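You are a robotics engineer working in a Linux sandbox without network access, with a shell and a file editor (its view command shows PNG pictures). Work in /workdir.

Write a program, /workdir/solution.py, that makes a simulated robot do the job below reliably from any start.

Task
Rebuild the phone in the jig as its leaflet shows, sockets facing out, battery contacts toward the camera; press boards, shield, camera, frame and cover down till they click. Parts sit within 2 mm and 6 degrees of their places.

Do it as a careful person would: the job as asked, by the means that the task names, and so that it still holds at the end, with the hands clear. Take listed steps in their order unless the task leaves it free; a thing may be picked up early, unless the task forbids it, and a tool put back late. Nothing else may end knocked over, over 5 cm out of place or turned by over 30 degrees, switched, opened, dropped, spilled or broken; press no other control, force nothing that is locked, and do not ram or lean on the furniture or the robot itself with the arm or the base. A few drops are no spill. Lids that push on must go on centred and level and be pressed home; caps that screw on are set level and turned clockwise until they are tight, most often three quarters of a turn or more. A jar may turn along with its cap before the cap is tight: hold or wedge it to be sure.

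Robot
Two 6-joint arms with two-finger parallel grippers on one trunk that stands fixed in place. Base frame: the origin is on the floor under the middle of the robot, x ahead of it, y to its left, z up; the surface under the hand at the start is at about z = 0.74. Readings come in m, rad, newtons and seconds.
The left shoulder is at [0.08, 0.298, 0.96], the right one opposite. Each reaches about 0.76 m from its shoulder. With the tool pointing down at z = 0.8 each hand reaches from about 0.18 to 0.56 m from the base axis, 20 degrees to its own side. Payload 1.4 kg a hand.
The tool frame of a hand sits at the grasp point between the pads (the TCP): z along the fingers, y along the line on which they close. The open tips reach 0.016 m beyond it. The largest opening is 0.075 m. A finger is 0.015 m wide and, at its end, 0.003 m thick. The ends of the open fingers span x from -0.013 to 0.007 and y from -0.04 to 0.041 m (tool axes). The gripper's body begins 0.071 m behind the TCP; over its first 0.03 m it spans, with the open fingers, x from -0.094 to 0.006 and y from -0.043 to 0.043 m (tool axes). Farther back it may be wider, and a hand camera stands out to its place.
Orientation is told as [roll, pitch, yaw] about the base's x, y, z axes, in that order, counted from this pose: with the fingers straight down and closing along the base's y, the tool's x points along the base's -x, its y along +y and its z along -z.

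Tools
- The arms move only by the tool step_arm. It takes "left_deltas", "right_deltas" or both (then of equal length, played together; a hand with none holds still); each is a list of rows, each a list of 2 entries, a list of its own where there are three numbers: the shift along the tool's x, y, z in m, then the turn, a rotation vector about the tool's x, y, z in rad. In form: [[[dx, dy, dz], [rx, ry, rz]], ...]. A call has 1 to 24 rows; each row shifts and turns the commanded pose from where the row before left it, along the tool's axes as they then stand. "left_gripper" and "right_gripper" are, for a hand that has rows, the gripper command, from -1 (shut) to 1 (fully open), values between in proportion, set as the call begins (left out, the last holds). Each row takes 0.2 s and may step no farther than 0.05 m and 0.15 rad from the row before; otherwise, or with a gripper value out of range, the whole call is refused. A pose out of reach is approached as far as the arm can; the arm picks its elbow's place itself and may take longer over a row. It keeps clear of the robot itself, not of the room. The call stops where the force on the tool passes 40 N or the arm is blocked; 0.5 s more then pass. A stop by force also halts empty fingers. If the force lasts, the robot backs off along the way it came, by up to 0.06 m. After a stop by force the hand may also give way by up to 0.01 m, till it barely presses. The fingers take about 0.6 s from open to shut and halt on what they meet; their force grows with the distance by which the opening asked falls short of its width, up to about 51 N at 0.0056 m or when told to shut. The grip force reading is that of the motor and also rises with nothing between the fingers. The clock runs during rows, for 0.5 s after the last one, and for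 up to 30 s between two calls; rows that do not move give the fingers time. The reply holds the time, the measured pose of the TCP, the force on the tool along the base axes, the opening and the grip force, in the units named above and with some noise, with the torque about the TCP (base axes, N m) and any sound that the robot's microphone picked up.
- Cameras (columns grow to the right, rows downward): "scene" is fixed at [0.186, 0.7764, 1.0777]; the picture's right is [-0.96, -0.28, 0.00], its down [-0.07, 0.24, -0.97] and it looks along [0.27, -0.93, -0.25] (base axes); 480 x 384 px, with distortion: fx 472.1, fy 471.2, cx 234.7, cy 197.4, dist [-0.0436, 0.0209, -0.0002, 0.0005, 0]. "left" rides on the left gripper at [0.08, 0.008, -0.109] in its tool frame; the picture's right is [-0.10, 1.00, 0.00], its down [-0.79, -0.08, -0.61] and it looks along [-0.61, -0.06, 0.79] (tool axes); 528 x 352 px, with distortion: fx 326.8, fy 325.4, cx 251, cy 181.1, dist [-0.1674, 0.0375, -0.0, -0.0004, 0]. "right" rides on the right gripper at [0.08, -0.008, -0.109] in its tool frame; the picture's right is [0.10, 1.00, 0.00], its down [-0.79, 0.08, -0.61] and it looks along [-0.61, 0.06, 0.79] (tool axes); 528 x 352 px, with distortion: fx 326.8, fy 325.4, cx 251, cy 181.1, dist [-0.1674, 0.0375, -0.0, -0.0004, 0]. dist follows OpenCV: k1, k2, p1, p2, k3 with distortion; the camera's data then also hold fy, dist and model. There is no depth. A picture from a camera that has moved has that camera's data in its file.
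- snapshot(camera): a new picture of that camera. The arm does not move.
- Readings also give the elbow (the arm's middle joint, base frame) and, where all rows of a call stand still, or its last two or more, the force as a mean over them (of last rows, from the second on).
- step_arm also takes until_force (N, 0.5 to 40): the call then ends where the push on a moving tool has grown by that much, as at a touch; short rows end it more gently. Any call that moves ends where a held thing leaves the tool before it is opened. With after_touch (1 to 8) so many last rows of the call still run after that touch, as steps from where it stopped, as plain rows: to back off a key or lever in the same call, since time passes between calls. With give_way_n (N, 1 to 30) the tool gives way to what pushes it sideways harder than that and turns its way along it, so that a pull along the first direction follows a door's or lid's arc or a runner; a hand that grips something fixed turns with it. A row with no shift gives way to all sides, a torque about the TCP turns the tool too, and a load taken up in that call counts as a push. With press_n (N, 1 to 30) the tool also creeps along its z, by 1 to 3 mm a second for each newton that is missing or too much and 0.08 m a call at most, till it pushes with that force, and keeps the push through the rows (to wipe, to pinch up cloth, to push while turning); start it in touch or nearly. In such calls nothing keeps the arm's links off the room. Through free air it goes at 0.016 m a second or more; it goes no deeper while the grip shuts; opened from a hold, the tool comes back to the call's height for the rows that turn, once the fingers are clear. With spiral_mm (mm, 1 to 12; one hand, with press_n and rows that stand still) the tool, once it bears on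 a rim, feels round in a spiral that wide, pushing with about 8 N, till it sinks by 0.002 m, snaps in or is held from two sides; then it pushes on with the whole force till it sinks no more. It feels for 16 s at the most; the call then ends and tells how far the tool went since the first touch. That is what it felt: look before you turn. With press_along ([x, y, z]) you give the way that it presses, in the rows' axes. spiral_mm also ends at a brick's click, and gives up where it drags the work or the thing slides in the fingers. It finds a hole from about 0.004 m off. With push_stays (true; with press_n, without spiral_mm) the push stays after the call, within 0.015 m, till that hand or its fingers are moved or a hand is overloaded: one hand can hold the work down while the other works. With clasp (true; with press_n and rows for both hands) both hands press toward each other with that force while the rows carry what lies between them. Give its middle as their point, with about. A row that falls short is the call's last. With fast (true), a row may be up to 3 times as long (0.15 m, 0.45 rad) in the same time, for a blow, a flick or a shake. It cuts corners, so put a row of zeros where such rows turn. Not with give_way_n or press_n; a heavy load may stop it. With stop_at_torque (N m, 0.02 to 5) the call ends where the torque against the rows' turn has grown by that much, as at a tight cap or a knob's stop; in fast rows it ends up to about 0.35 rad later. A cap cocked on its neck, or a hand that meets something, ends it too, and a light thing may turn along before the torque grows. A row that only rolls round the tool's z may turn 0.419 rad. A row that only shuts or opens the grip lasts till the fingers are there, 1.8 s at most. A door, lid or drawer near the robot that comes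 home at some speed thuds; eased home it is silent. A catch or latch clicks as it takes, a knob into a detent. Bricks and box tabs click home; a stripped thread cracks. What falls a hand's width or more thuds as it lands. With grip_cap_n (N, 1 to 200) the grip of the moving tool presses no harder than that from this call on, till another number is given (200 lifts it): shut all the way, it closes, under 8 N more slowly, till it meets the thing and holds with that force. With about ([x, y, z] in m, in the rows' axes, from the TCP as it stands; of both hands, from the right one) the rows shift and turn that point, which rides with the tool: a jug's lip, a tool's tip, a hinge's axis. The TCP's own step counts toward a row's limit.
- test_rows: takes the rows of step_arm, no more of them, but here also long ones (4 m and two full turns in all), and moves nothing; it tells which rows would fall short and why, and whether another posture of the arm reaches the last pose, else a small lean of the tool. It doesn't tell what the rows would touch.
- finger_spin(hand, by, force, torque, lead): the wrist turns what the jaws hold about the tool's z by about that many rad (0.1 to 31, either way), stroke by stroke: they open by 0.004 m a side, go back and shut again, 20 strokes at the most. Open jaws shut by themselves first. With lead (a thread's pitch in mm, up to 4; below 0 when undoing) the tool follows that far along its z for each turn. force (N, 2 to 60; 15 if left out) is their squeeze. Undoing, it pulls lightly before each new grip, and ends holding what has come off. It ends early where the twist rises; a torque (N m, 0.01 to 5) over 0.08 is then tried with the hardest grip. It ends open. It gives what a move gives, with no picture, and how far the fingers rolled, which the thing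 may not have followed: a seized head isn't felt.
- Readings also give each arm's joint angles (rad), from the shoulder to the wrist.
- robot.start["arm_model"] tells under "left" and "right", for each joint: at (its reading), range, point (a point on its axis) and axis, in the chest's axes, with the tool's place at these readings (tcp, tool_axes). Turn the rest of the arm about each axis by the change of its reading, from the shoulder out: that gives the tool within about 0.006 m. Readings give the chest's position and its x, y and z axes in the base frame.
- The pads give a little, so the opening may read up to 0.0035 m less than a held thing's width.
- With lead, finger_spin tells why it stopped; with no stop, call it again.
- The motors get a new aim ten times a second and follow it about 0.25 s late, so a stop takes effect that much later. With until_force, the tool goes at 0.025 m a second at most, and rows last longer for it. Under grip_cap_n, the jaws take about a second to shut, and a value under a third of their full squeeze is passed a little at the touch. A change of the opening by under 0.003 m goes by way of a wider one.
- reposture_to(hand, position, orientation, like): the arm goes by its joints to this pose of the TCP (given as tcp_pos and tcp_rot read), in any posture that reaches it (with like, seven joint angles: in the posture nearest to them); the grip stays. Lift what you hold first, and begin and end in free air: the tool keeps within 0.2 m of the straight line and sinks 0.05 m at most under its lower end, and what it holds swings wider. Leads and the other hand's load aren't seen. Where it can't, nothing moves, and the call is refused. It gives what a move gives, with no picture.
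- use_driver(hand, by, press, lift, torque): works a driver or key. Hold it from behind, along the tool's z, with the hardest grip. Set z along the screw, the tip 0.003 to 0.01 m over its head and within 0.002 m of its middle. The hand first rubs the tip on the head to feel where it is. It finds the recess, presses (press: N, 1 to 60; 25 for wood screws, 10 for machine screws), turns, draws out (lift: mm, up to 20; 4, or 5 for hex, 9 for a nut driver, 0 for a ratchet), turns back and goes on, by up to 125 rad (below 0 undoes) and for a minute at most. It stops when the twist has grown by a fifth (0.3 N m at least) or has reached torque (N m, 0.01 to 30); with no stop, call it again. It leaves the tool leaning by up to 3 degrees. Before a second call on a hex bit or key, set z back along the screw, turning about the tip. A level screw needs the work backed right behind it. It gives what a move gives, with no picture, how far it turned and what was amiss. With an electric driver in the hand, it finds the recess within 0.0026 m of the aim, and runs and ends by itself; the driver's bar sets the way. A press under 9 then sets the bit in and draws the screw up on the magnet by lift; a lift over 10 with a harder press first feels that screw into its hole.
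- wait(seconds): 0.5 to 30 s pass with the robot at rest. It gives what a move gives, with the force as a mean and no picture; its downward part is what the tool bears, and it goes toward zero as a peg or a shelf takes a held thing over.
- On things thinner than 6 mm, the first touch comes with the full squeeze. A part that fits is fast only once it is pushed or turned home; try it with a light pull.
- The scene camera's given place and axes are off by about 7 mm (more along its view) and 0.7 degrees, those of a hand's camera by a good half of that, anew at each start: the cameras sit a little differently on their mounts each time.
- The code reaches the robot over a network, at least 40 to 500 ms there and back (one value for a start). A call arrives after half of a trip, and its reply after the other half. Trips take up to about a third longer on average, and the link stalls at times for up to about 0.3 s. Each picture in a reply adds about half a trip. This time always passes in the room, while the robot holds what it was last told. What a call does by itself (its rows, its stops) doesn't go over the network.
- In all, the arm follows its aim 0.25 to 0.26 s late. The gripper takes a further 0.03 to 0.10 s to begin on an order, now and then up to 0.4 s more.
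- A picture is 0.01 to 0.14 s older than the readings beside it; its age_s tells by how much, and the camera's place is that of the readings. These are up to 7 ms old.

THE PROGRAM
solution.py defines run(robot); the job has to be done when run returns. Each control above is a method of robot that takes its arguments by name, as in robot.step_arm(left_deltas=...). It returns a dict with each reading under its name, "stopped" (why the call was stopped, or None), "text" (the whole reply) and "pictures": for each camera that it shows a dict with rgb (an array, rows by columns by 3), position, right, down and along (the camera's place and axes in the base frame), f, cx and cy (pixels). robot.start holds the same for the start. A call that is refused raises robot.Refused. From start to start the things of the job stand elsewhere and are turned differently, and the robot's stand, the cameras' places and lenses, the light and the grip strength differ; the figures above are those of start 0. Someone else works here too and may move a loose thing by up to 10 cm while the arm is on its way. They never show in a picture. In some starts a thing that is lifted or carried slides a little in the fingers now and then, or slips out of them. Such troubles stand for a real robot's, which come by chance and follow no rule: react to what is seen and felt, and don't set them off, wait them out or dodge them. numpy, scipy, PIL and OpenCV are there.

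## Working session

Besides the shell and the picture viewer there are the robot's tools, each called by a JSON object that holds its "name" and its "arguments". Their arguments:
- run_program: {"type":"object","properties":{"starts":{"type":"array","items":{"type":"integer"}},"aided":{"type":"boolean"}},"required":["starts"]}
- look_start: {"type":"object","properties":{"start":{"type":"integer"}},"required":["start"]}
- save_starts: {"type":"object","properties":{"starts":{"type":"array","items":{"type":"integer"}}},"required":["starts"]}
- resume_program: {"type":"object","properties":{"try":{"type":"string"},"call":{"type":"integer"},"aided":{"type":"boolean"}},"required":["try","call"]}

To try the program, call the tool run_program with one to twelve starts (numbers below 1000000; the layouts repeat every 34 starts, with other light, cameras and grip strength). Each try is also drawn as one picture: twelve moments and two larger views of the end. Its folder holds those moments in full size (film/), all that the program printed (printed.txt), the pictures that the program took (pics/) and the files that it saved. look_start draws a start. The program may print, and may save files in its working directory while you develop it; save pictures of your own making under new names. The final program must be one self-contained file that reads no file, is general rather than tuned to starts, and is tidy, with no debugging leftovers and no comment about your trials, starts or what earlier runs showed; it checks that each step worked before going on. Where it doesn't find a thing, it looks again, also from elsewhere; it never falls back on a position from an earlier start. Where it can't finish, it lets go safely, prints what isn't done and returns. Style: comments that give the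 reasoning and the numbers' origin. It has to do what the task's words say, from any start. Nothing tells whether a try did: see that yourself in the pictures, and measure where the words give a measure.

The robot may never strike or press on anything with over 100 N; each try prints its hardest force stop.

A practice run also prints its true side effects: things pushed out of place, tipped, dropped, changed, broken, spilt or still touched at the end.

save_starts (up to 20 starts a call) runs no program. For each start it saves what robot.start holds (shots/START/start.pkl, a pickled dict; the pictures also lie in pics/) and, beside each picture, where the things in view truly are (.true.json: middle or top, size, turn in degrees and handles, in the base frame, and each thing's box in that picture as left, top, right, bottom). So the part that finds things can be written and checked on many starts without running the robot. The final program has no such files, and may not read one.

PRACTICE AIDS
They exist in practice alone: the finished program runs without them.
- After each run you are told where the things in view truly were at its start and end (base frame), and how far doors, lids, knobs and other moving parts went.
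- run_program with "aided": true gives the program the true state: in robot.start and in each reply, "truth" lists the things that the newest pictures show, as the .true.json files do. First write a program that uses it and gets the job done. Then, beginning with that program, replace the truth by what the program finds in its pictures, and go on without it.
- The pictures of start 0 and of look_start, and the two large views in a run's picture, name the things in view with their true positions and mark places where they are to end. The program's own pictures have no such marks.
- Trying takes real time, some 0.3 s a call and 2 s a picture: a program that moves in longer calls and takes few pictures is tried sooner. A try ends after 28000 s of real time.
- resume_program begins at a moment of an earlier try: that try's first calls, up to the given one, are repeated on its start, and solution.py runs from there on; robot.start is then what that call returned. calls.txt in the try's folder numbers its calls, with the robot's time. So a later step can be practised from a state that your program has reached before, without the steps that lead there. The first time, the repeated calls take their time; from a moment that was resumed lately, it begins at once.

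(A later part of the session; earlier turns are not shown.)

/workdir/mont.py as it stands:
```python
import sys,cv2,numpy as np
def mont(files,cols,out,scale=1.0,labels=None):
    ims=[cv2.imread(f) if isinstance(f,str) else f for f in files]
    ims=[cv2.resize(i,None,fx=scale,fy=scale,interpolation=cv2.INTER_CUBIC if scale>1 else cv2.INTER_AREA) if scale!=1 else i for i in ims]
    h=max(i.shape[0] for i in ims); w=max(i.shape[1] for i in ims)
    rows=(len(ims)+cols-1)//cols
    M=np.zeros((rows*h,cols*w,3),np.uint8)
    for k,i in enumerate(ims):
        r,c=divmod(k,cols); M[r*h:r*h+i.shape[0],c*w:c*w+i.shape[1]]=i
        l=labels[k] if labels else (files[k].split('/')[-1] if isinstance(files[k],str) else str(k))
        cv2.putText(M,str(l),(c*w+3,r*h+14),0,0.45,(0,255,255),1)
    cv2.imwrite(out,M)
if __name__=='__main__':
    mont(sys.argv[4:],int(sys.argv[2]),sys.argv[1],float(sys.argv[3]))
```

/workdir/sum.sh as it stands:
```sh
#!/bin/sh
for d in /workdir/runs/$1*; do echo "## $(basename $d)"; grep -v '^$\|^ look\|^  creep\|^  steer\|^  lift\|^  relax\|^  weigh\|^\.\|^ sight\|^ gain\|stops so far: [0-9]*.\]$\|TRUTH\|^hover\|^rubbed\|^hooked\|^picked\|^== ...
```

```bash
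cd /workdir; awk '/===== shield/,/RECOVER\[102\]/' runs/075_start184/printed.txt | cut -c1-220; echo ------; awk '/===== shield/,/===== buzzer/' runs/075_start190/printed.txt | cut -c1-200; cat zz2.py
```

```text
===== shield
.ck 69 t=90.0 real=133
pick[69] shield left 0 45
 look[71] l 0.2s lag1.1 q0.64 d [-0.2 -0.4 -0.6 -0.  -0.   0. ] whi0.65 shi0.57 buz0.36 fin0.67
 gain shie -0.06
  creep[74] (5.6 3.3 21.4) (-1.5 1.1 4.7) (-1.1 1.1 0.8) rot [ 0.  -0.5  0.5]
 look[80] l 0.2s lag1.4 q0.53 d [-0.   0.3  1.   0.1 -0.1  0.1] whi0.57 shi0.37 buz0.57 cam0.39 ear0.85 fin0.70
 gain shie -0.17
 look[85] l 0.2s lag1.2 q0.54 d [-0.2  0.3 -0.2  0.   0.  -0. ] whi0.57 shi0.43 buz0.57 cam0.40 ear0.86 fin0.70
 gain shie -0.17
the shield is not where it was
RECOVER[85] 28.2
   TRUTH[85] shield xy [-179.   -38.6] yaw 28.0 tilt 0 [0.752, 0.755] chassis [0.573, -0.052, 0.767] -90.0
  lift[89] F0.9 (1.1 0.0 1.1|-2.1) (3.2 -1.1 6.7|-1.9) (6.1 -2.3 16.1|-1.2) (4.2 -1.3 31.0|-2.6)
SEARCH[89]
 look[91] l 0.2s lag0.2 q0.57 d [ 0.5  0.1  1.9 -0.1  0.   0. ] whi0.59 buz0.45 cam0.42 fin0.79
 gain shie 0.15
 gain shie -0.19
 gain shie -0.19
 gain shie -0.17
 gain shie -0.17
 gain shie 0.19
 gain shie -0.10
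 gain shie -0.10
FOUND[91] [553.8 140.5 754.2  -0.3   0.8 -58.9]
   TRUTH[91] shield xy [-179.   -38.6] yaw 28.0 tilt 0 [0.752, 0.755] chassis [0.573, -0.052, 0.767] -90.0
pick[91] shield left 0 45
 look[93] l 0.1s lag1.3 q0.68 d [-0.4  0.2 -0.5 -0.   0.  -0. ] whi0.67 shi0.69 fin0.70
 gain shie -0.06
  creep[96] (7.0 4.4 23.5) (0.2 0.1 4.9) (-1.1 -1.0 0.2) rot [-0.2 -0.3  0.1]
 look[101] l 0.4s lag1.3 q0.53 d [-0.2 -0.   0.5 -0.  -0.  -0. ] whi0.57 buz0.62 cam0.39 ear0.82 shi0.17 fin0.71
 gain shie -0.22
 look[102] l 0.3s lag1.3 q0.55 d [-0.1 -0.   0.1 -0.  -0.  -0. ] whi0.58 buz0.63 cam0.41 ear0.81 shi0.19 fin0.70
 gain shie -0.21
the shield is not where it was
RECOVER[102] 27.900000000000002
------
===== shield
.ck 52 t=83.9 real=122
pick[52] shield right 0 40
 look[54] r 0.1s lag0.3 q0.81 d [ 0.4 -0.5 -0.4 -0.  -0.1 -0. ] whi0.83 shi0.67 fin0.74
 gain shie 0.05
  creep[57] (-2.7 3.4 21.4) (-0.7 0.6 5.0) (0.4 -0.7 0.1) rot [ 0.3  0.1 -0.3]
 look[58] r 0.2s lag0.5 q0.70 d [-0.4  0.5  0.6  0.1 -0.   0. ] whi0.74 shi0.82 buz0.59 cam0.54 ear0.90 fin0.63
 gain shie 0.02
  creep[63] (-0.2 -0.9 7.7) (-1.3 -2.3 2.5) (-2.4 -0.9 0.9) (-2.3 -1.1 0.4) (-1.5 -1.0 0.0) (-1.0 -0.9 -0.3) rot [0.3 0.1 0.6]
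 look[64] r 0.2s lag0.3 q0.68 d [-0.1 -0.1  0.2  0.   0.  -0. ] whi0.71 shi0.77 buz0.60 cam0.53 ear0.86 fin0.70
 gain shie 0.02
 look[66] r 0.2s lag0.3 q0.70 d [-0.  -0.3  0.2  0.  -0.   0. ] whi0.75 shi0.77 buz0.58 cam0.52 ear0.89 fin0.69
  lift[70] F2.3 (0.6 -0.5 0.6|0.0) (0.7 -0.8 3.4|-2.3) (3.3 0.6 10.9|-1.7) (2.6 0.0 29.5|-1.3)
picked[70] tip [-0.1 -1.1 -0.1] rot [-0.2 -0.6  1.5] 19.8
.ck 70 t=103.4 real=144
 look[72] r 0.4s lag0.2 q0.70 d [ 0.3  0.2 -0.1 -0.1 -0.   0. ] jig0.53 cha0.72 fin0.71 shi0.79
.look[72]  edge [-1.5 -2.4 38.1 -0.2 -0.2 -0.2] F [ 3.1  3.  -0.4] tips [-0.  -1.1 -0.1] 19.8
  creep[75] (-3.4 5.4 22.8) (0.1 -1.2 4.4) (1.4 -1.4 -0.9) rot [-0.  -0.1 -0. ]
 look[76] r 0.4s lag0.2 q0.70 d [ 0.2  0.1  0.2  0.  -0.1  0.1] jig0.70 cha0.70 fin0.67 shi0.64
.look[76]  edge [ 1.3 -1.   9.1  0.1  0.1  0.2] F [-2.  -0.4  1.4] tips [-0.1 -1.1 -0. ] 19.8
  creep[79] (1.3 -1.0 4.7) (1.0 -1.1 0.6) (1.1 -1.8 -1.5) (0.4 -0.5 -0.9) rot [0.  0.4 0. ]
 look[80] r 0.4s lag0.3 q0.67 d [-0.2 -0.  -0.  -0.  -0.1  0. ] jig0.71 cha0.66 fin0.64 shi0.70
.look[80]  edge [0.4 0.1 3.6 0.1 0.4 0.2] F [-4.8 -2.   1.1] tips [-0.1 -1.1 -0.1] 19.8
  creep[80] (0.4 0.1 0.5) rot [0.1 0.4 0.2]
 look[81] r 0.4s lag0.2 q0.67 d [-0.1 -0.   0.   0.  -0.  -0. ] jig0.73 cha0.66 fin0.64 shi0.71
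.look[81]  edge [0.4 0.2 3.6 0.1 0.4 0.3] F [-4.8 -2.   1.1] tips [-0.1 -1.2 -0.1] 19.8
hover[81]  edge [0.4 0.2 3.6 0.1 0.4 0.3] F [-4.8 -2.   1.1] tips [-0.1 -1.2 -0.1] 19.8
  lift[86] F0.3 (-0.9 -0.0 0.3|-1.5) (2.7 1.3 8.3|-1.7) (2.5 1.4 25.7|-0.9)
 look[88] r 0.3s lag0.2 q0.62 d [ 0.8 -0.1  0.5  0.1  0.1 -0. ] jig0.62 cha0.63 shi0.40 fin0.86
 gain shie 0.44
 look[90] r 0.4s lag0.3 q0.65 d [ 0.  -0.1 -0.3 -0.2  0.1  0. ] jig0.64 cha0.66 shi0.35 fin0.75
 gain shie 0.30
 gain shie 0.44
 gain shie 0.30
  weigh 1.6 [-1.3  0.   0.1 -0.   0.3  0.6]
  weigh 10.3 [-1.5 -0.1  0.8  1.1  0.8  0.7]
  weigh 5.3 [-1.3 -0.3  0.9  1.  -4.1  0.4]
  weigh 5.2 [-1.3  0.1  0.9  4.7 -3.3 -0.7]
  weigh 9.8 [-1.5  0.6  1.   8.   0.2 -0.1]
  weigh 9.8 [-1.5  0.4  1.   5.8  4.   0.7]
  weigh 10.2 [-1.4 -0.2  0.9  1.5  4.7  1.9]
  weigh 9.4 [-1.3 -1.   1.  -3.6  3.5  1.9]
  weigh 5.6 [-1.4 -1.3  1.  -5.5  0.9  0.9]
  weigh -2.8 [-1.2 -1.1  0.9 -3.2 -2.9  0.1]
INSPECT[90] shield [-1.5 -0.1  0.8  1.1  0.8  0.7] sd [0.2 0.2 0.2 0.9 0.8 0.7] False 0
   TRUTH[90] shield xy [-1.   2.4] yaw 1.0 tilt 7 [0.77, 0.775] chassis [0.523, -0.102, 0.767] -90.0
NUDGE[90]
TOUCH[90] shield
 look[92] r 0.3s lag0.4 q0.61 d [-0.   0.5 -0.4 -0.   0.1  0.1] jig0.64 cha0.60 shi0.50 fin0.74
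  creep[98] (1.5 0.3 12.9) (2.0 0.9 9.7) (1.6 0.2 5.7) (2.2 1.3 4.3) (-1.6 -0.3 -1.4) (-0.9 0.0 -1.0) rot [-0.1 -0.1 -0.1]
 look[99] r 0.3s lag0.5 q0.64 d [ 0.4  0.   0.3 -0.  -0.2 -0. ] jig0.64 cha0.66 shi0.30 fin0.62
  creep[102] (-0.5 -0.1 2.9) (-0.2 0.0 2.5) (0.0 0.1 2.1) (-0.1 0.3 -0.0) rot [-0.  -0.3 -0.1]
 look[103] r 0.3s lag0.5 q0.64 d [ 0.3  0.   0.2 -0.  -0.1  0. ] jig0.60 cha0.65 shi0.41 fin0.62
  creep[106] (0.2 0.3 2.0) (1.4 0.7 2.0) (1.3 0.7 0.6) (1.0 0.7 0.1) rot [ 0.1 -0.6  0. ]
.push[107] [0. 0.] 2.5 [0.3 0.3 4.8]
.push[108] [1.5 0.1] 2.5 [3.8 2.9 4.1]
.push[109] [2.5 0.1] 3 [-4.3 -0.6  3.8]
.push[110] [3.  0.1] 3.5 [-0.9  1.6  3.9]
.push[111] [0. 0.] 4.5 [-3.  -1.3  7.2]
.push[112] [0. 0.] 6 [-3.6 -1.2  9. ]
  relax[113] F9.0 (1.4 0.7 1.4|2.1)
  lift[117] F9.0 (1.4 0.7 1.4|2.1) (1.6 1.2 2.2|-0.2) (0.6 0.9 3.7|-1.3) (1.9 1.4 10.1|-2.0) (0.1 0.7 28.1|-1.4)
 look[119] r 0.3s lag0.4 q0.62 d [ 0.6 -0.3  0.1  0.   0.  -0. ] jig0.61 cha0.64 shi0.46 fin0.86
 gain shie 0.27
 look[121] r 0.4s lag0.2 q0.67 d [0.  0.1 0.2 0.  0.1 0. ] jig0.68 cha0.67 shi0.49 fin0.74
 gain shie 0.19
 gain shie 0.27
 gain shie 0.19
  weigh 15.2 [-0.6  0.1  0.1  0.   0.2 -0.4]
  weigh 18.2 [-0.6 -1.1  0.7 -5.3  1.1  0.5]
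  weigh 17.7 [-0.2 -0.   0.8  2.3 -2.8 -1.9]
  weigh 17.4 [-0.3  0.3  0.8  4.7 -2.1 -1.4]
  weigh 18.1 [-0.4  0.4  0.9  5.8 -0.3 -1.3]
  weigh 7.5 [-0.7  0.9  1.   3.8  4.1 -3.4]
  weigh 4.2 [-0.6  0.6  1.  -0.3  4.8 -2.5]
  weigh 16.9 [-0.6 -1.2  0.9 -5.2  2.7  1.2]
  weigh 17.1 [-0.5 -1.5  1.  -6.3  0.9  0.8]
  weigh 11.9 [-0.4 -1.3  0.9 -5.3 -2.  -1.1]
INSPECT[121] shield [-0.6 -1.1  0.7 -5.3  1.1  0.5] sd [0.2 0.3 0.2 0.7 0.7 0.7] False 0
   TRUTH[121] shield xy [0.  4.4] yaw 1.0 tilt 6 [0.77, 0.774] chassis [0.523, -0.102, 0.767] -90.0
NUDGE[121]
TOUCH[121] shield
 look[123] r 0.2s lag0.2 q0.62 d [-0.   0.3 -0.4  0.   0.1  0. ] jig0.62 cha0.63 shi0.48 fin0.75
  creep[127] (2.5 0.3 16.8) (0.8 -0.1 8.8) (3.2 1.6 7.7) (0.0 -0.4 0.1) rot [ 0.1 -0.3 -0.3]
 look[128] r 0.4s lag0.3 q0.64 d [-0.1  0.   0.1 -0.  -0.   0. ] jig0.65 cha0.66 shi0.20 fin0.63
  creep[132] (-0.0 -0.5 3.8) (-1.8 -0.3 -0.3) (-1.9 -0.1 -1.6) (-0.6 0.7 -1.6) (-0.5 0.5 -0.9) rot [-0.1 -0.2  0.2]
 look[133] r 0.5s lag0.7 q0.65 d [-0.6 -0.2 -0.3  0.  -0.  -0. ] jig0.66 cha0.66 shi0.44 fin0.64
  creep[133] (-1.0 0.3 0.7) rot [-0.1 -0.2  0.2]
.push[134] [0. 0.] 2.5 [1.4 0.1 3.2]
.push[135] [0.6 1.4] 2.5 [2.4 1.  3.4]
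.push[136] [1.1 2.3] 3 [-1.8 -0.8  1.9]
.push[137] [1.3 2.7] 3.5 [1.7 1.1 1.3]
.push[138] [0. 0.] 4.5 [-2.8 -2.6  3.3]
.push[139] [0. 0.] 6 [2.4 0.4 6.3]
  relax[140] F6.3 (1.3 0.6 1.0|1.6)
  lift[143] F6.3 (1.3 0.6 1.0|1.6) (-1.2 1.0 3.5|-1.9) (-0.7 2.1 12.0|-0.7) (-2.9 1.0 27.5|0.0)
 look[145] r 0.2s lag0.3 q0.61 d [ 0.7  0.1  0.4  0.   0.  -0. ] jig0.56 cha0.62 shi0.48 fin0.86
 gain shie 0.31
 look[147] r 0.2s lag0.4 q0.65 d [-0.3 -0.1  0.1  0.   0.   0. ] jig0.61 cha0.66 shi0.47 fin0.76
 gain shie 0.21
 gain shie 0.31
 gain shie 0.21
  weigh 17.1 [-0.6  0.1  0.1 -0.1  0.1 -0.5]
  weigh 17.5 [-0.7 -1.1  0.6 -6.   1.2  0.4]
  weigh 18.8 [-0.2  0.   0.9  2.1 -2.7 -2.3]
  weigh 17.3 [-0.2  0.3  0.8  4.8 -2.2 -1.7]
  weigh 18.2 [-0.4  0.4  0.9  6.1 -0.4 -1.4]
  weigh 18.1 [-0.6  0.3  0.9  4.4  2.2 -0.9]
  weigh 19.1 [-0.6 -0.2  0.9  1.   2.8 -0.1]
  weigh 16.3 [-0.5 -1.1  0.9 -4.9  2.6  0.7]
  weigh 18.7 [-0.5 -1.6  1.  -7.1  0.5  0.1]
  weigh 12.7 [-0.4 -1.2  0.9 -5.1 -1.7 -1.3]
INSPECT[147] shield [-0.6  0.1  0.1 -0.1  0.1 -0.5] sd [0.2 0.2 0.1 0.8 0.8 0.8] False 0
   TRUTH[147] shield xy [0.  3.4] yaw 0.0 tilt 6 [0.77, 0.774] chassis [0.523, -0.102, 0.767] -90.0
The shield is down, and must have clicked before.
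The shield has clicked in.
===== buzzer
"""zz2.py mode hx hy scale cols RUN:look ..."""
import sys,glob
from devh import *
from mont import mont
mode,hx,hy,sc,cols=sys.argv[1:6]
ims=[]
for a in sys.argv[6:]:
    run,k,*name=a.split(':')
    ims.append(zoom(loadview(sorted(glob.glob(f'runs/*{run}/z/{int(k):03d}.pkl'))[-1]),name[0] if name else None,(int(hx),int(hy)),float(sc),mode))
mont(ims,int(cols),'v/m.png',1,sys.argv[6:])
```

```bash
cd /workdir; cat src/c_vision.py
```

```text
# ---------------------------------------------------------------------------------------------
# Seeing. The readings are off by more than the parts may be, so every pose that matters comes
# from laying the shapes' edges over those of a picture.

class Picture:
    """A picture, addressed in the pixels of an ideal pinhole camera centred on its axis."""

    def __init__(self, data):
        self.rgb = np.asarray(data["rgb"], np.float32)
        self.f = data["f"]
        self.scale = np.array([data["f"], data.get("fy", data["f"])])
        self.centre = np.array([data["cx"], data["cy"]])
        self.dist = data.get("dist", np.zeros(5))
        axes = np.array([data["right"], data["down"], data["along"]]).T
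        self.pose = pose(1000 * np.array(data["position"]), Rotation.from_matrix(axes).as_matrix())

    def halved(self):
        small = copy.copy(self)
        small.rgb, small.f, small.scale, small.centre = cv2.pyrDown(self.rgb), self.f / 2, self.scale / 2, self.centre / 2
        return small

    def project(self, points):
        return self.f * points[..., :2] / np.maximum(points[..., 2:], 1.0)

    def pixels(self, uv):
        k1, k2, p1, p2, k3 = self.dist
        x, y = uv[..., 0] / self.f, uv[..., 1] / self.f
        r2 = np.minimum(x * x + y * y, 2.0)         # the lens's polynomial folds back far outside the picture
        radial = 1 + r2 * (k1 + r2 * (k2 + r2 * k3))
        bent = np.stack([x * radial + 2 * p1 * x * y + p2 * (r2 + 2 * x * x),
                         y * radial + 2 * p2 * x * y + p1 * (r2 + 2 * y * y)], -1)
        return bent * self.scale + self.centre

    def inside(self, uv, margin=2):
        xy = self.pixels(uv)
        return ((xy >= margin) & (xy <= np.array(self.rgb.shape[1::-1]) - 1 - margin)).all(-1)

    def sample(self, uv):
        xy = self.pixels(uv).astype(np.float32)
        return cv2.remap(self.rgb, xy, None, cv2.INTER_CUBIC, borderMode=cv2.BORDER_REPLICATE)


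def cast(rays, placed):
    """Depth, colour and owner of what each ray (x / z, y / z) meets first, of (thing, pose in the camera)."""
    shape = rays.shape[:-1]
    u, v = np.ascontiguousarray(rays.reshape(-1, 2).T)
    rays = np.array([u, v, np.ones(len(u))])
    depth, owner = np.full(len(u), 1e6), np.full(len(u), -1)
    colour = np.tile(np.r_[MAT_COLOUR, 0.0], (len(u), 1))
    for index, (thing, at) in enumerate(placed):
        for solid in thing.solids:
            corners = apply(at, solid.corners)
            box = corners[:, :2] / np.maximum(corners[:, 2:], 1.0)
            low, high = box.min(0), box.max(0)
            near = np.flatnonzero((u >= low[0]) & (u <= high[0]) & (v >= low[1]) & (v <= high[1]))
            normals = solid.planes[:, :3] @ at[:3, :3].T
            outside = solid.planes[:, 3] - normals @ at[:3, 3]
            front = outside > 0
            if not len(near) or not front.any():
                continue
            # In terms of 1 / depth, a ray enters at the least value of the faces turned to the camera.
            nearness = (normals / -outside[:, None]) @ rays[:, near]
            face, enter = nearness[front].argmin(0), nearness[front].min(0)
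            hit = (enter > nearness[~front].max(0)) & (enter * depth[near] > 1)
            depth[near[hit]], owner[near[hit]] = 1 / enter[hit], index
            upward = solid.planes[front, 2][face[hit]] > 0.4
            colour[near[hit]] = np.where(upward[:, None], solid.top, solid.side)
    return depth.reshape(shape), colour.reshape(shape + (4,)), owner.reshape(shape)


class Edges:
    """Points on the visible edges of the first few placed things, and where the picture has each."""

    SPACING = 3.5       # px between the points of an edge
    STEP = 0.5          # px between the samples of a profile across it
    HALF = 6            # samples to either side that make up a profile; the lens blurs by about 1 px

    def __init__(self, picture, placed, count, reach):
        rows = np.vstack([self.strew(picture, *placed[index], index) for index in range(count)])
        rows = rows[picture.inside(picture.project(rows[:, :3]), 4)]
        uv, normal = picture.project(rows[:, :3]), rows[:, [4, 3]] * [1, -1]
        depth, colour, _ = cast(self.across(uv, normal, np.array([-0.05, 0.05])) / picture.f, placed)
        seen = (depth.min(1) > rows[:, 2] - 0.3) & (np.abs(colour[:, 0] - colour[:, 1]).max(1) > 12)
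        self.points, self.uv, self.normal = rows[seen, :3], uv[seen], normal[seen]
        self.weight, self.owner = rows[seen, 5], rows[seen, 6].astype(int)
        self.place = self.worth = np.zeros((0, 3))
        if seen.any():
            self.find(picture, placed, reach, colour[seen, :, 3].max(1) > 0)

    def strew(self, picture, thing, at, index):
        """Rows of: point in the camera, direction in the picture, weight, index."""
        ends = apply(at, thing.edges)
        ends = ends[ends[:, :, 2].min(1) > 10]
        line = np.diff(picture.project(ends), axis=1)[:, 0]
        length = np.linalg.norm(line, axis=1)
        count = np.where(length < 0.8, 0, np.maximum(1, np.round(length / self.SPACING))).astype(int)
        which = np.repeat(np.arange(len(ends)), count)
        share = (np.arange(len(which)) - np.repeat(np.cumsum(count) - count, count) + 0.5) / count[which]
        start, end = ends[which, 0], ends[which, 1]
        along = share * start[:, 2] / (share * start[:, 2] + (1 - share) * end[:, 2])
        return np.c_[start + along[:, None] * (end - start), line[which] / length[which, None],
                     np.minimum(1, length[which] / count[which] / self.SPACING), np.full(len(which), index)]

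    @staticmethod
    def across(uv, normal, offsets):
        return uv[:, None] + offsets[:, None] * normal[:, None]

    def find(self, picture, placed, reach, shiny):
        """Sets the three best places of each point along its normal (px), and their worth (0 to 1)."""
        step, half, extra = self.STEP, self.HALF, round(reach / self.STEP)
        offsets = np.arange(-half, half + 1) * step
        window = np.exp(-0.5 * (offsets / 2.0) ** 2)

        # The change of colour to be expected across the edge, neighbouring edges included.
        near = self.across(self.uv, self.normal, (np.arange(-half - 1, half + 1) + 0.5) * step)
        expected = np.diff(cast(near / picture.f, placed)[1][..., :3], axis=1)
        expected = gaussian_filter1d(expected, 0.9 / step, axis=1, mode="constant")
        size = np.sqrt((expected ** 2).sum(2) @ window)[:, None] + 1e-3

        # The change found in the picture, averaged along the edge against the grain.
        far = self.across(self.uv, self.normal, (np.arange(-half - extra - 1, half + extra + 1) + 0.5) * step)
        along = (self.normal[:, ::-1] * [-1, 1])[:, None]
        found = sum(picture.sample(far + side * along) for side in (-1.2, 0, 1.2)) / 3
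        found = gaussian_filter1d(np.diff(found, axis=1), 0.5 / step, axis=1)
        found = np.lib.stride_tricks.sliding_window_view(found, len(window), axis=1)
        response = np.einsum("nsck,nkc->ns", found, window[:, None] * expected) / size
        energy = np.sqrt(np.einsum("nsck,nsck,k->ns", found, found, window))
        gain = response / size

        # A shiny face may mirror anything, so a plain step of any colour counts as its edge too.
        bump = np.exp(-0.5 * (offsets / 0.9) ** 2)
        plain = np.linalg.norm(found[shiny] @ (bump * window / np.sqrt(window @ bump ** 2)), axis=2)
        odd = plain.max(1) > 1.4 * response[shiny].max(1)
        odd_rows = np.flatnonzero(shiny)[odd]
        response[odd_rows], gain[shiny] = plain[odd], 1
        self.weight[odd_rows] *= 0.5

        # A peak is worth more the more alike the profiles are, in form and, within what light does, in size.
        before, middle, after = response[:, :-2], response[:, 1:-1], response[:, 2:]
        likeness, gain = middle / (energy[:, 1:-1] + 1), gain[:, 1:-1]
        worth = (np.clip((likeness - 0.45) / 0.35, 0, 1) * np.clip((gain - 0.15) / 0.35, 0, 1)
                 * np.clip(4 / np.maximum(gain, 1e-3) - 0.5, 0.3, 1) * np.clip(middle / 10, 0, 1))
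        worth *= (middle > before) & (middle >= after)
        place = step * (np.arange(1 - extra, extra) + 0.5 * (after - before) / np.maximum(2 * middle - after - before, 1e-6))
        best = np.argsort(-worth, axis=1)[:, :3]
        self.worth = np.take_along_axis(worth, best, 1) * self.weight[:, None]
        self.place = np.where(self.worth > 0, np.take_along_axis(place, best, 1), 0)

    def slopes(self, picture, frame):
        """How far each point moves along its normal (px) for a twist of that frame."""
        depth = self.points[:, 2:]
        pull = picture.f * np.c_[self.normal / depth, -(self.normal * self.points[:, :2]).sum(1, keepdims=True) / depth ** 2]
        pull = pull @ frame[:3, :3]
        return np.c_[pull, np.cross(apply(inverse(frame), self.points), pull)]


def agreement(place, worth, shift, scale):
    """For points shifted so: the weight and the place of the peak that suits each best."""
    weights = worth / (1 + ((place - shift[:, None]) / scale) ** 2) ** 2
    best = weights.argmax(1), np.arange(len(place))
    return weights[best[::-1]], place[best[::-1]]


def refine(slopes, place, worth, centre, start, scales):
    """A robust fit of unknowns that are expected at centre, give or take 1. Gives them, their score, their precision."""
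    unknowns = start
    for scale in scales:
        weights, places = agreement(place, worth, slopes @ unknowns, scale)
        weighted = slopes.T * (weights / scale ** 2)
        precision = weighted @ slopes + np.eye(len(start))
        unknowns = np.linalg.solve(precision, weighted @ places + centre)
    score = agreement(place, worth, slopes @ unknowns, 1.5 * scales[-1])[0].sum() - 0.5 * np.sum((unknowns - centre) ** 2)
    return unknowns, score, precision


def explore(slopes, place, worth, centre):
    """The same where wrong edges may lie nearer than the right ones: refines the best of many random guesses."""
    guesses = centre + np.random.default_rng(0).standard_normal((1200, len(centre))) * np.linspace(0.3, 1.5, 1200)[:, None]
    some = slice(None, None, 1 + len(place) // 250)
    misses = place[some] - (guesses @ slopes[some].T)[..., None]
    scores = (worth[some] / (1 + misses ** 2 / 6) ** 2).max(2).sum(1) - 0.5 * ((guesses - centre) ** 2).sum(1)
    starts = [np.zeros(len(centre)), *guesses[np.argsort(-scores)[:10]]]
    return max((refine(slopes, place, worth, centre, start, (3, 2.2, 1.6, 1.2, 1, 0.8)) for start in starts), key=lambda fit: fit[1])[0]


class View:
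    """The poses of a camera and of the traced things that explain a picture best. Other things only hide these."""

    def __init__(self, picture, camera, pivot, camera_spread, traced, others=(), guess=None):
        self.picture, self.traced, self.others = picture, list(traced), list(others)
        self.first_camera, self.pivot, self.trusted = camera, pose(pivot), False
        self.first_poses = [thing.pose for thing in traced]
        # Six unknowns for the camera (about the pivot) and for each thing, in units of their spreads.
        self.roots = [root(camera_spread)] + [root(thing.spread) for thing in traced]
        self.unknowns = np.zeros((len(self.roots), 6)) if guess is None else guess
        self.update()
        for level, reach in ((picture.halved(), 11), (picture, 7), (picture, 3), (picture, 2.5)):
            self.fit(level, reach)

    def update(self):
        twists = [from_twist(factor @ unknowns) for factor, unknowns in zip(self.roots, self.unknowns)]
        self.camera = self.pivot @ twists[0] @ inverse(self.pivot) @ self.first_camera
        self.poses = [first @ twist for first, twist in zip(self.first_poses, twists[1:])]
        room = inverse(self.camera)
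        poses = self.poses + [thing.pose for thing in self.others]
        self.placed = [(thing, at if thing.carried else room @ at) for thing, at in zip(self.traced + self.others, poses)]

    def fit(self, picture, reach):
        edges = Edges(picture, self.placed, len(self.traced), reach)
        standing = ~np.array([thing.carried for thing in self.traced])[edges.owner]
        blocks = [-edges.slopes(picture, inverse(self.camera) @ self.pivot) * standing[:, None]]
        blocks += [edges.slopes(picture, at) * (edges.owner == index)[:, None]
                   for index, (_, at) in enumerate(self.placed[:len(self.traced)])]
        blocks = [block_slopes @ factor for block_slopes, factor in zip(blocks, self.roots)]

        # Whatever may be more than 1 px off is first sought by itself, the camera before the things.
        steps, shift = np.zeros_like(self.unknowns), np.zeros(len(edges.place))
        for index, slopes in enumerate(blocks if reach > 3 else []):
            rows = slopes.any(1)
            if rows.any() and np.sqrt((slopes[rows] ** 2).sum(1).mean()) > 1:
                steps[index] = explore(slopes[rows], edges.place[rows] - shift[rows, None], edges.worth[rows], -self.unknowns[index])
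                shift += slopes @ steps[index]
        slopes = np.hstack(blocks)
        steps, _, precision = refine(slopes, edges.place, edges.worth, -self.unknowns.ravel(), steps.ravel(),
                                              (1.5, 1.2, 1, 0.8, 0.7, 0.7))
        self.unknowns = self.unknowns + steps.reshape(-1, 6)
        factors = block_diag(*self.roots)
        self.covariance = factors @ np.linalg.solve(precision, factors.T)
        self.found = np.bincount(edges.owner, agreement(edges.place, edges.worth, slopes @ steps, 1.0)[0], len(self.traced))
        self.sought = np.bincount(edges.owner, edges.weight, len(self.traced))
        # A third of the edges finds a peak by chance, so a fit gains nothing by bringing more of them into view.
        self.merits = np.r_[0, self.found - 0.3 * self.sought] - 0.5 * np.sum(self.unknowns ** 2, axis=1)
        self.merit = self.merits.sum()
        self.update()

    def support(self, *things):
        """The share of those things' edges that the picture bears out."""
        which = [self.traced.index(thing) for thing in things]
        return self.found[which].sum() / (self.sought[which].sum() + 1)

    def gain(self, thing):
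        """How much better a drawing of it all correlates with the picture for having that thing in it.

        An empty pocket may bear out a part's edges, but not its colours. A part in the phone gains
        0.04 to 0.6, one that is missing 0.02 at most. Silver before the white board gains nothing.
        """
        picture = self.picture
        uv = picture.project(apply(self.placed[self.traced.index(thing)][1], thing.corners))
        size = np.ptp(uv, axis=0).max()
        step, margin = max(0.7, size / 50), 4 + 0.15 * size
        grid = np.stack(np.meshgrid(*(np.arange(low - margin, high + margin, step) for low, high in zip(uv.min(0), uv.max(0)))), -1)
        inside = picture.inside(grid)
        if not inside.any():
            return 0

        def shades(rgb):
            rgb = np.sqrt(np.maximum(rgb[inside], 0))
            rgb = (rgb - rgb.mean(0)).ravel()
            return rgb / (np.linalg.norm(rgb) + 1e-3)

        def drawing(placed):
            return shades(cv2.GaussianBlur(cast(grid / picture.f, placed)[1], (0, 0), 1.1 / step)[..., :3])

        return (drawing(self.placed) - drawing([pair for pair in self.placed if pair[0] is not thing])) @ shades(picture.sample(grid))

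    def spread_of(self, thing=None):
        first = 0 if thing is None else 6 * self.traced.index(thing) + 6
        return self.covariance[first:first + 6, first:first + 6]

    def pose_of(self, thing):
        return self.poses[self.traced.index(thing)]

    def merit_of(self, thing):
        return self.merits[1 + self.traced.index(thing)]

    def anew(self, thing, guess, guess_spread, restarts=0):
        """Fits one thing from another guess, with all else staying as it is here."""
        twins = [copy.copy(each) for each in self.traced]
        for twin, at in zip(twins, self.poses):
            twin.pose = at
        twin = twins.pop(self.traced.index(thing))
        twin.pose, twin.spread = guess, guess_spread
        return best_view(self.picture, self.camera, self.pivot[:3, 3], spread(0, 0), [twin], twins, 0.5, restarts)


def best_view(picture, camera, pivot, camera_spread, traced, others=(), good=0.6, restarts=6):
    """Edges are sought within 22 px only, so where the first fit is poor it is begun anew elsewhere."""
    best = View(picture, camera, pivot, camera_spread, traced, others)
    random = np.random.default_rng(0)
    for _ in range(restarts):
        if best.support(*traced) > good:
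            break
        guess = 1.3 * random.standard_normal(best.unknowns.shape)
        best = max(best, View(picture, camera, pivot, camera_spread, traced, others, guess), key=lambda view: view.merit)
    return best


class Plan:
    """A picture redrawn as if from above, for a level plane; in it a thing of unknown place and turn can be sought."""

    def __init__(self, picture, camera, hiding, limits, height, cell):
        self.camera, self.height, self.cell = camera, height, cell
        self.corner = np.array([limits[0], limits[2]], float)
        x, y = np.meshgrid(np.arange(limits[0], limits[1], cell), np.arange(limits[2], limits[3], cell))
        points = apply(inverse(camera), np.stack([x, y, np.full(x.shape, height)], -1))
        uv = picture.project(points)
        self.seen = picture.inside(uv) & (points[..., 2] > 30) & (cast(uv / picture.f, hiding)[2] < 0)
        self.seen = cv2.erode(self.seen.astype(np.uint8), np.ones((3, 3))) > 0
        self.rgb = cv2.GaussianBlur(picture.sample(uv), (0, 0), 0.7)
        self.rgb[~self.seen] = np.median(self.rgb[self.seen], axis=0) if self.seen.any() else 0

    def paint(self, solids, at, slant, radius, ground):
        """The solids as this plan would show them round its middle cell, painted from the lowest up."""
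        size = 2 * radius + 1
        canvas = np.tile(np.float32(ground), (2 * size, 2 * size, 1))
        for solid in sorted(solids, key=lambda solid: solid.level):
            corners = apply(at, solid.corners)
            flat = (corners[:, :2] + (corners[:, 2:] - self.height) * slant) / self.cell + radius + 0.25
            flat = np.round(16 * flat).astype(np.int32)
            cv2.fillConvexPoly(canvas, cv2.convexHull(flat), solid.side[:3].tolist(), shift=3)
            cv2.fillConvexPoly(canvas, flat[-solid.count:], solid.top[:3].tolist(), shift=3)
        return cv2.GaussianBlur(cv2.resize(canvas, (size, size), interpolation=cv2.INTER_AREA), (0, 0), 0.7)

    def matches(self, solids, foot, yaws, tile, ground=MAT_COLOUR, count=4):
        """The likeliest poses of solids that stand at that height."""
        reach = max(np.linalg.norm(solid.corners[:, :2], axis=1).max() for solid in solids)
        radius, side = int(reach / self.cell) + 3, int(tile / self.cell)
        padded = cv2.copyMakeBorder(self.rgb, *[radius] * 4, cv2.BORDER_REPLICATE)
        found = []
        # A thing is seen at a slant that changes across the plan, so it is painted anew for each tile.
        for row, column in itertools.product(range(0, self.seen.shape[0], side), range(0, self.seen.shape[1], side)):
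            seen = self.seen[row:row + side, column:column + side]
            if seen.mean() < 0.05:
                continue
            area = padded[row:row + len(seen) + 2 * radius, column:column + seen.shape[1] + 2 * radius]
            middle = self.corner + self.cell * (np.array([column, row]) + side / 2)
            slant = (middle - self.camera[:2, 3]) / (self.camera[2, 3] - self.height)
            for yaw in yaws:
                template = self.paint(solids, pose([0, 0, foot], yaw=yaw), slant, radius, ground)
                _, score, _, cell = cv2.minMaxLoc(cv2.matchTemplate(area, template, cv2.TM_CCOEFF_NORMED))
                found.append((score, pose([*(self.corner + self.cell * (np.array(cell) + [column, row])), foot], yaw=yaw)))
        kept = []
        for _, at in sorted(found, key=lambda pair: -pair[0]):
            if len(kept) < count and all(np.linalg.norm(to_twist(inverse(other) @ at) * [1, 1, 1, 0, 0, reach]) > 0.4 * reach
                                         for other in kept):
                kept.append(at)
        return kept
```

```bash
cd /workdir; python3 zz2.py pdr 60 45 3.3 1 075_start184:71:shi 075_start184:80:shi 075_start190:90:shi 075_start190:147:shi; grep -n "def shield_shape" -A14 src/b_shapes.py; grep -n "def logic_shape" -A25 src/b_shapes.py
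```

```text
124:def shield_shape():
125-    return [block(span(10.25, 8.3), 0, 2.65, (155, 155, 138, 1), SILVER_SIDE),
126-            *(patch(span(0.4, 0.4, 3.5 * i, -4.3), 2.65, CHIP) for i in range(-2, 3))]
127-
128-
129-def buzzer_shape():
130-    return [disc(5.35, 0, 4.45, (140, 112, 60, 1), (80, 65, 31, 1)), disc(3.65, 4.45, 4.45, CHIP, CHIP)]
131-
132-
133-def earphone_shape():
134-    return [block(span(4.4, 6.9), 0, 4.7, (50, 82, 126), (34, 51, 75)), patch(span(3.45, 1.65, -0.45, -3.3), 4.7, (125, 105, 60, 1))]
135-
136-
137-def camera_shape():
138-    return [block(span(5.9, 5.9), 0, 5.15, SILVER, SILVER_SIDE), disc(4.35, 5.15, 7.1, (45, 45, 45), (28, 28, 28)),
117:def logic_shape():
118-    teal, teal_side, fence = (42, 78, 72), (34, 60, 54), (150, 150, 140, 1)
119-    return [block((-24.55, 24.55, 2.05, 27.1), 0, 0.75, teal, teal_side), block((18.45, 24.55, -27.1, 2.05), 0, 0.75, teal, teal_side),
120-            block(span(8, 7.1, 13, 14.85), 0.75, 3.1, SILVER, SILVER_SIDE),
121-            block(span(8.2, 6, -11.1, 14.85), 0.75, 2.4, fence, fence), patch(span(7.8, 5.6, -11.1, 14.85), 2.4, (38, 42, 42))]
122-
123-
124-def shield_shape():
125-    return [block(span(10.25, 8.3), 0, 2.65, (155, 155, 138, 1), SILVER_SIDE),
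126-            *(patch(span(0.4, 0.4, 3.5 * i, -4.3), 2.65, CHIP) for i in range(-2, 3))]
127-
128-
129-def buzzer_shape():
130-    return [disc(5.35, 0, 4.45, (140, 112, 60, 1), (80, 65, 31, 1)), disc(3.65, 4.45, 4.45, CHIP, CHIP)]
131-
132-
133-def earphone_shape():
134-    return [block(span(4.4, 6.9), 0, 4.7, (50, 82, 126), (34, 51, 75)), patch(span(3.45, 1.65, -0.45, -3.3), 4.7, (125, 105, 60, 1))]
135-
136-
137-def camera_shape():
138-    return [block(span(5.9, 5.9), 0, 5.15, SILVER, SILVER_SIDE), disc(4.35, 5.15, 7.1, (45, 45, 45), (28, 28, 28)),
139-            disc(2.35, 7.1, 7.1, (50, 58, 68))]
140-
141-
142-def speaker_shape():
```

View /workdir/v/m.png

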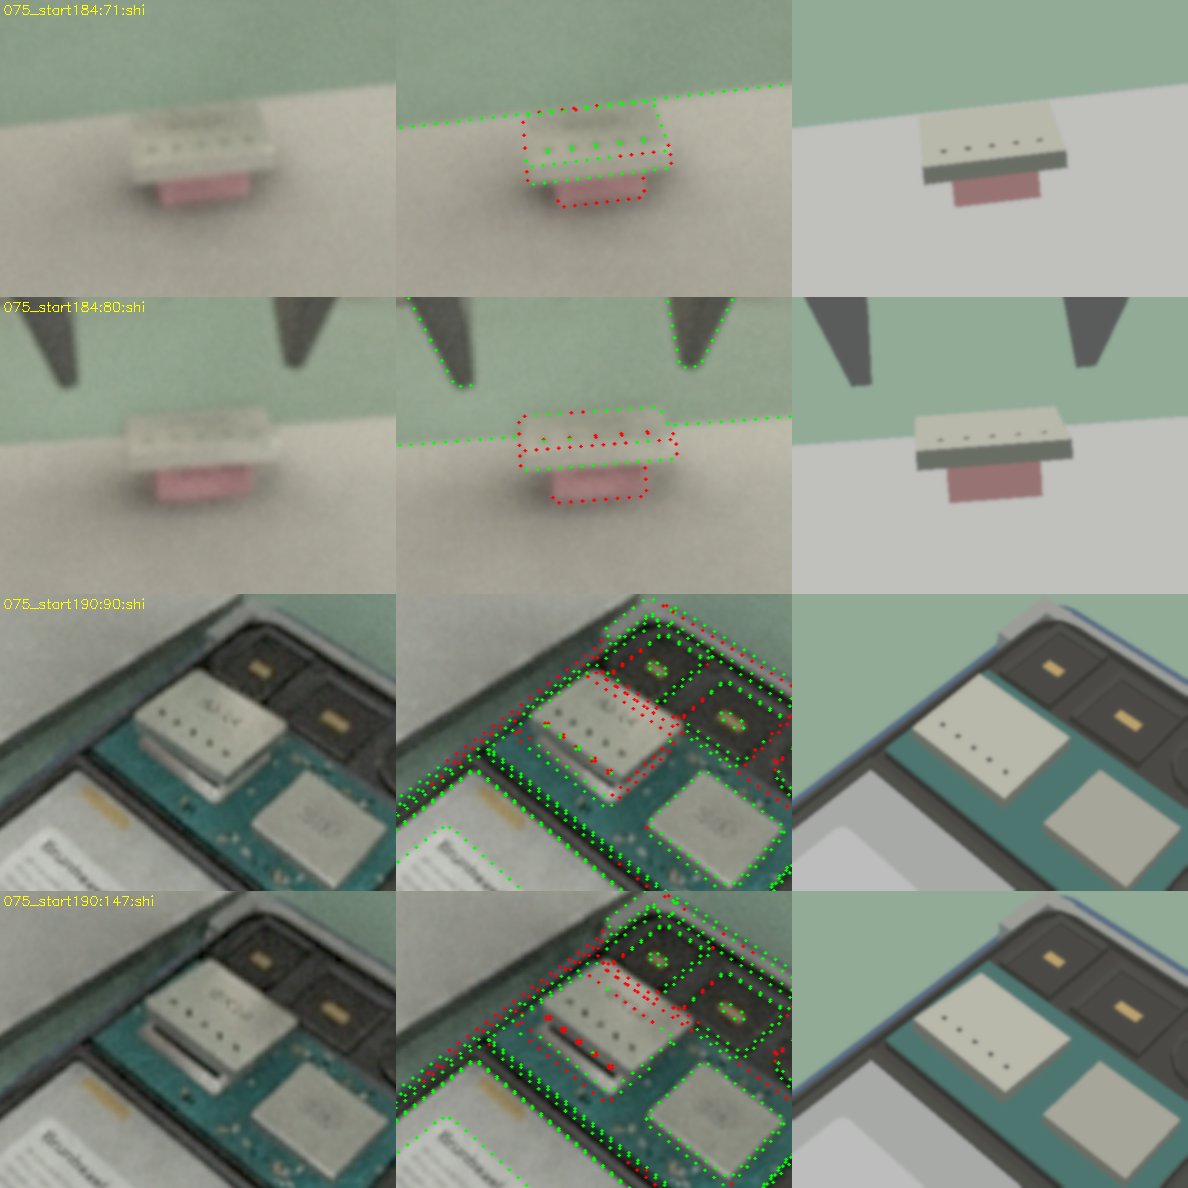

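```bash
cd /workdir; for d in runs/075* runs/069*; do echo "## $d"; awk '/===== shield/,/===== buzzer/' $d/printed.txt | grep '^pick\[\|^hover\|TRUTH.*shield\|^INSPECT.*shield\|heard\|^NUDGE' | sed 's/chassis.*//; s/ sd .*//; s/ F \[[^]]*\]//; s/ t=[0-9.]*//; s/  */ /g; s/shield//' | cut -c1-90 | head -7 | tr '\n' '|'; echo; done
```

```text
## runs/075_start177
pick[71]  left 0 30| [127] ['heard: snap']|hover[133] edge [-0.2 -1. 0.6 0.8 -0.1 -0.1] tips [ 0. 1.1 -0.7] 19.6| [135] ['heard: pop']|INSPECT[148]  [-0.2 0.1 -0. -0. 0. -0.4]| TRUTH[148]  xy [0. 0.4] yaw 0.0 tilt 0 [0.77, 0.772] |INSPECT[158]  [-0.3 -0. -0. -0. -0. -0.3]|
## runs/075_start178
pick[49]  left 0 40|hover[79] edge [0.6 0.3 3.8 0.2 0.4 0.4] tips [-0.1 -0.6 -0.7] 19.5|INSPECT[89]  [-0.2 0.3 1.1 0.8 -0.1 1.8]| TRUTH[89]  xy [-1. 0.4] yaw 2.0 tilt 0 [0.771, 0.774] |NUDGE[89]| [98] ['heard: snap']|INSPECT[106]  [ 0.1 -0. -0. 0.5 -0.2 2. ]|
## runs/075_start180
pick[45]  left 0 25|hover[77] edge [ 0.4 0.1 3. 0.1 0.5 -0.2] tips [-0.2 0.1 -0.5] 19.7|INSPECT[87]  [-0.2 0.1 1.1 0.8 -0.9 5.4]| TRUTH[87]  xy [-1. 0.4] yaw 6.0 tilt 0 [0.771, 0.774] |NUDGE[87]| [105] ['heard: snap']|INSPECT[113]  [-0. -0.2 0.2 0.4 0.2 2.5]|
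## runs/075_start182
pick[56]  right 0 40|hover[92] edge [-0.1 -0.1 2.7 0.2 -1.1 -0.5] tips [-0.1 -2.1 -0.3] 19.9|INSPECT[102]  [-0.1 0.3 1. 0.2 -2.3 1.6]| TRUTH[102]  xy [-4. 0.4] yaw -1.0 tilt 5 [0.77, 0.774] |NUDGE[102]|INSPECT[135]  [-3.1 0.2 0.5 0.5 -5.1 -1.2]| TRUTH[135]  xy [-3. -0.6] yaw -1.0 tilt 5 [0.77, 0.774] |
## runs/075_start184
pick[69]  left 0 45| TRUTH[85]  xy [-179. -38.6] yaw 28.0 tilt 0 [0.752, 0.755] | TRUTH[91]  xy [-179. -38.6] yaw 28.0 tilt 0 [0.752, 0.755] |pick[91]  left 0 45| TRUTH[102]  xy [-179. -38.6] yaw 28.0 tilt 0 [0.752, 0.755] | TRUTH[118]  xy [-179. -38.6] yaw 28.0 tilt 0 [0.752, 0.755] |pick[118]  left 0 45|
## runs/075_start185
pick[55]  left 0 25|hover[94] edge [ 0.3 0.4 2.1 0.1 -0.6 -0.4] tips [-0. -0.3 0.1] 19.9|INSPECT[103]  [-0.1 0.1 1.1 0.3 0. 2.6]| TRUTH[103]  xy [-1. 0.4] yaw 2.0 tilt 0 [0.771, 0.774] |NUDGE[103]| [112] ['heard: snap']|INSPECT[120]  [-0. -0.1 0.1 -0.2 0.1 2.3]|
## runs/075_start186
pick[54]  left 0 35|hover[80] edge [ 0.2 -0.1 2.7 -0.3 0.1 0.4] tips [-0.1 -1.2 -0.6] 19.8|INSPECT[89]  [-0.3 -0. 1.2 0.2 -0.1 1. ]| TRUTH[89]  xy [-1. 0.4] yaw 1.0 tilt 0 [0.771, 0.774] |NUDGE[89]| [103] ['heard: snap']|INSPECT[112]  [-0.1 -0.2 0.2 0.1 0. 1. ]|
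## runs/075_start187
pick[49]  left 0 25|hover[100] edge [-0.1 0.1 2.4 0.3 0.1 0. ] tips [-0.1 -0.9 0.2] 19.6|INSPECT[109]  [-0.2 0.2 0.9 -0. -0.2 -1.1]| TRUTH[109]  xy [-1. 0.4] yaw -1.0 tilt 0 [0.771, 0.774] |NUDGE[109]| [121] ['heard: snap']|INSPECT[130]  [ 0. -0.1 0. -0.4 0.1 -0.7]|
## runs/075_start188
pick[61]  left 0 30|hover[110] edge [ 0.4 0.1 2.1 -0. 0.5 0.1] tips [-0.2 -0.2 -0. ] 19.6|INSPECT[119]  [-0.2 0.2 1. 0.5 -0.3 2.9]| TRUTH[119]  xy [0. 0.4] yaw 3.0 tilt 1 [0.771, 0.775] |NUDGE[119]| [134] ['heard: snap']|INSPECT[143]  [ 0. -0. 0. 0.4 -0.4 2.3]|
## runs/075_start189
pick[39]  left 0 20|hover[85] edge [-0.2 -0.6 3. 0.2 0.5 0.3] tips [-0.2 -1.6 -1.2] 19.9|INSPECT[94]  [ 0.1 0. 0.9 0.1 -0.2 -2. ]| TRUTH[94]  xy [0. 0.4] yaw -2.0 tilt 0 [0.771, 0.774] |NUDGE[94]| [103] ['heard: snap']|INSPECT[114]  [ 0. -0. -0.1 0.1 0.2 -1.3]|
## runs/075_start190
pick[52]  right 0 40|hover[81] edge [0.4 0.2 3.6 0.1 0.4 0.3] tips [-0.1 -1.2 -0.1] 19.8|INSPECT[90]  [-1.5 -0.1 0.8 1.1 0.8 0.7]| TRUTH[90]  xy [-1. 2.4] yaw 1.0 tilt 7 [0.77, 0.775] |NUDGE[90]|INSPECT[121]  [-0.6 -1.1 0.7 -5.3 1.1 0.5]| TRUTH[121]  xy [0. 4.4] yaw 1.0 tilt 6 [0.77, 0.774] |
## runs/075_start192
pick[43]  left 0 25| [82] ['heard: snap']|hover[83] edge [ 0.2 -0.1 0.4 -0.2 0.6 0.2] tips [-0.1 -1.1 -0.5] 19.7| [84] ['heard: pop']|INSPECT[92]  [-0.3 0. 1.1 0. 0.1 0.9]| TRUTH[92]  xy [-1. 0.4] yaw 1.0 tilt 0 [0.771, 0.774] |INSPECT[100]  [-0.3 0.1 1. 0.1 0. 0.8]|
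## runs/069_start136
pick[66]  left 0 20|hover[84] edge [ -4.7 2.2 54.1 -11.6 0. -0.9] tips [-1.4 3.3 -2.7] 19.8|pick[102]  left 0 20| [136] ['heard: snap']|hover[137] edge [-0. -0.3 0.1 0.5 0.2 0.1] tips [-0.1 -0. 0.1] 19.8|INSPECT[147]  [-0. -0.3 0.2 0.6 -0.1 0.4]| TRUTH[147]  xy [ 0. -0.6] yaw 0.0 tilt 0 [0.77, 0.773] |
## runs/069_start137
pick[72]  left 0 30|hover[100] edge [ 0.5 0.2 2. -0.1 -0.2 -0.4] tips [ 0. -0.9 -0.4] 19.8|INSPECT[109]  [ 0.3 0.1 1.3 1.3 -0.3 -1.7]| TRUTH[109]  xy [1. 0.4] yaw -2.0 tilt 0 [0.771, 0.774] |NUDGE[109]| [126] ['heard: snap']|INSPECT[134]  [-0. -0.1 0.1 1.1 -0.1 -0.2]|
## runs/069_start138
pick[63]  left 0 25|hover[134] edge [ 0.1 -0.2 4. 0.3 -0.1 -0.1] tips [-0. -1. -0.2] 19.5|INSPECT[144]  [-0.2 0.2 0.9 0.1 -0.1 2.5]| TRUTH[144]  xy [-1. -0.6] yaw 3.0 tilt 0 [0.771, 0.774] |NUDGE[144]| [159] ['heard: snap']|INSPECT[168]  [ 0. -0. -0. 0.2 -0.1 2.3]|
## runs/069_start139
pick[58]  left 0 50|hover[129] edge [ 0.1 0.3 2.1 -1. 0.3 0.7] tips [ 0. -2.3 -0.6] 19.5|INSPECT[137]  [-0.2 0.2 1.1 -0. -0.1 1. ]| TRUTH[137]  xy [-1. -0.6] yaw 1.0 tilt 0 [0.771, 0.774] |NUDGE[137]| [157] ['heard: snap']|INSPECT[166]  [0. 0.1 0. 0.2 0.1 1.2]|
## runs/069_start140
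pick[57]  right 0 45|hover[112] edge [ 0.1 -0.3 3.2 -0. -0.1 0.1] tips [0.1 0.3 0. ] 19.6|INSPECT[122]  [-0. -0.1 1.2 0.3 0.2 0.3]| TRUTH[122]  xy [ 0. -0.6] yaw 0.0 tilt 0 [0.771, 0.774] |NUDGE[122]| [144] ['heard: snap']|INSPECT[152]  [-0. 0.1 -0. 0.3 -0.2 0.3]|
## runs/069_start141
pick[45]  left 0 35|hover[72] edge [ 0.2 -0.3 2.6 -0.1 0.5 0.8] tips [ 0. -1.1 -0.4] 19.8|INSPECT[82]  [-0.3 0.1 1.1 0.6 -0. 2.7]| TRUTH[82]  xy [-1. 0.4] yaw 3.0 tilt 0 [0.771, 0.774] |NUDGE[82]| [90] ['heard: snap']|INSPECT[101]  [ 0. -0.1 0. 0.6 -0.1 2.6]|
## runs/069_start142
pick[45]  left 0 20|hover[105] edge [-0. -0.6 2.8 0.4 0.2 0.1] tips [-0.2 -1. -0.2] 19.8|INSPECT[115]  [-0.3 0.3 0.9 0.1 -0.1 2.4]| TRUTH[115]  xy [-1. 0.4] yaw 3.0 tilt 0 [0.771, 0.774] |NUDGE[115]| [126] ['heard: snap']|INSPECT[134]  [ 0. 0. -0.1 -0.2 0.1 2.6]|
## runs/069_start145
pick[108]  right 0 50|hover[152] edge [ 0.5 0.4 2.9 -0. 0.8 0.2] tips [-0.1 -1.2 0. ] 19.8|INSPECT[161]  [-0.4 0.3 1.2 0.6 0.4 2.5]| TRUTH[161]  xy [-1. 0.4] yaw 2.0 tilt 0 [0.771, 0.774] |NUDGE[161]| [177] ['heard: snap']|INSPECT[186]  [ 0. -0.2 0.1 0.3 -0.1 2.5]|
## runs/069_start147
pick[53]  left 0 50| TRUTH[65]  xy [-108. 18.4] yaw -3.0 tilt 18 [0.75, 0.759] |pick[69]  left 0 50|hover[121] edge [ 0.1 -0.1 2.6 -0.8 0.5 0.1] tips [-0.1 -0.9 -0.2] 19.8|INSPECT[130]  [-0.3 0.2 1.1 1.5 0.1 -0.7]| TRUTH[130]  xy [-1. -0.6] yaw -1.0 tilt 0 [0.771, 0.774] |NUDGE[130]|
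## runs/069_start149
pick[45]  left 0 50|hover[86] edge [-0.3 -0.3 1.9 -0.3 1.5 0.8] tips [-0. -0.3 -0.1] 19.6|INSPECT[96]  [-0.2 0.2 1.1 0.2 -0.2 1.3]| TRUTH[96]  xy [-1. -0.6] yaw 2.0 tilt 0 [0.771, 0.774] |NUDGE[96]| [122] ['heard: snap']|INSPECT[131]  [ 0.1 0. -0. 0.4 0. 1.5]|
## runs/069_start157

## runs/069_start161
pick[45]  left 0 25|hover[90] edge [ 0.3 0.6 2.4 0.1 -0.6 -0.9] tips [ 0. -1.2 0.1] 19.8|INSPECT[99]  [-0.3 0. 1.1 0.1 0. -0.1]| TRUTH[99]  xy [-1. 0.4] yaw 0.0 tilt 0 [0.771, 0.774] |NUDGE[99]| [118] ['heard: snap']|INSPECT[126]  [ 0. -0. -0.1 -0.1 0.1 -0.2]|
```

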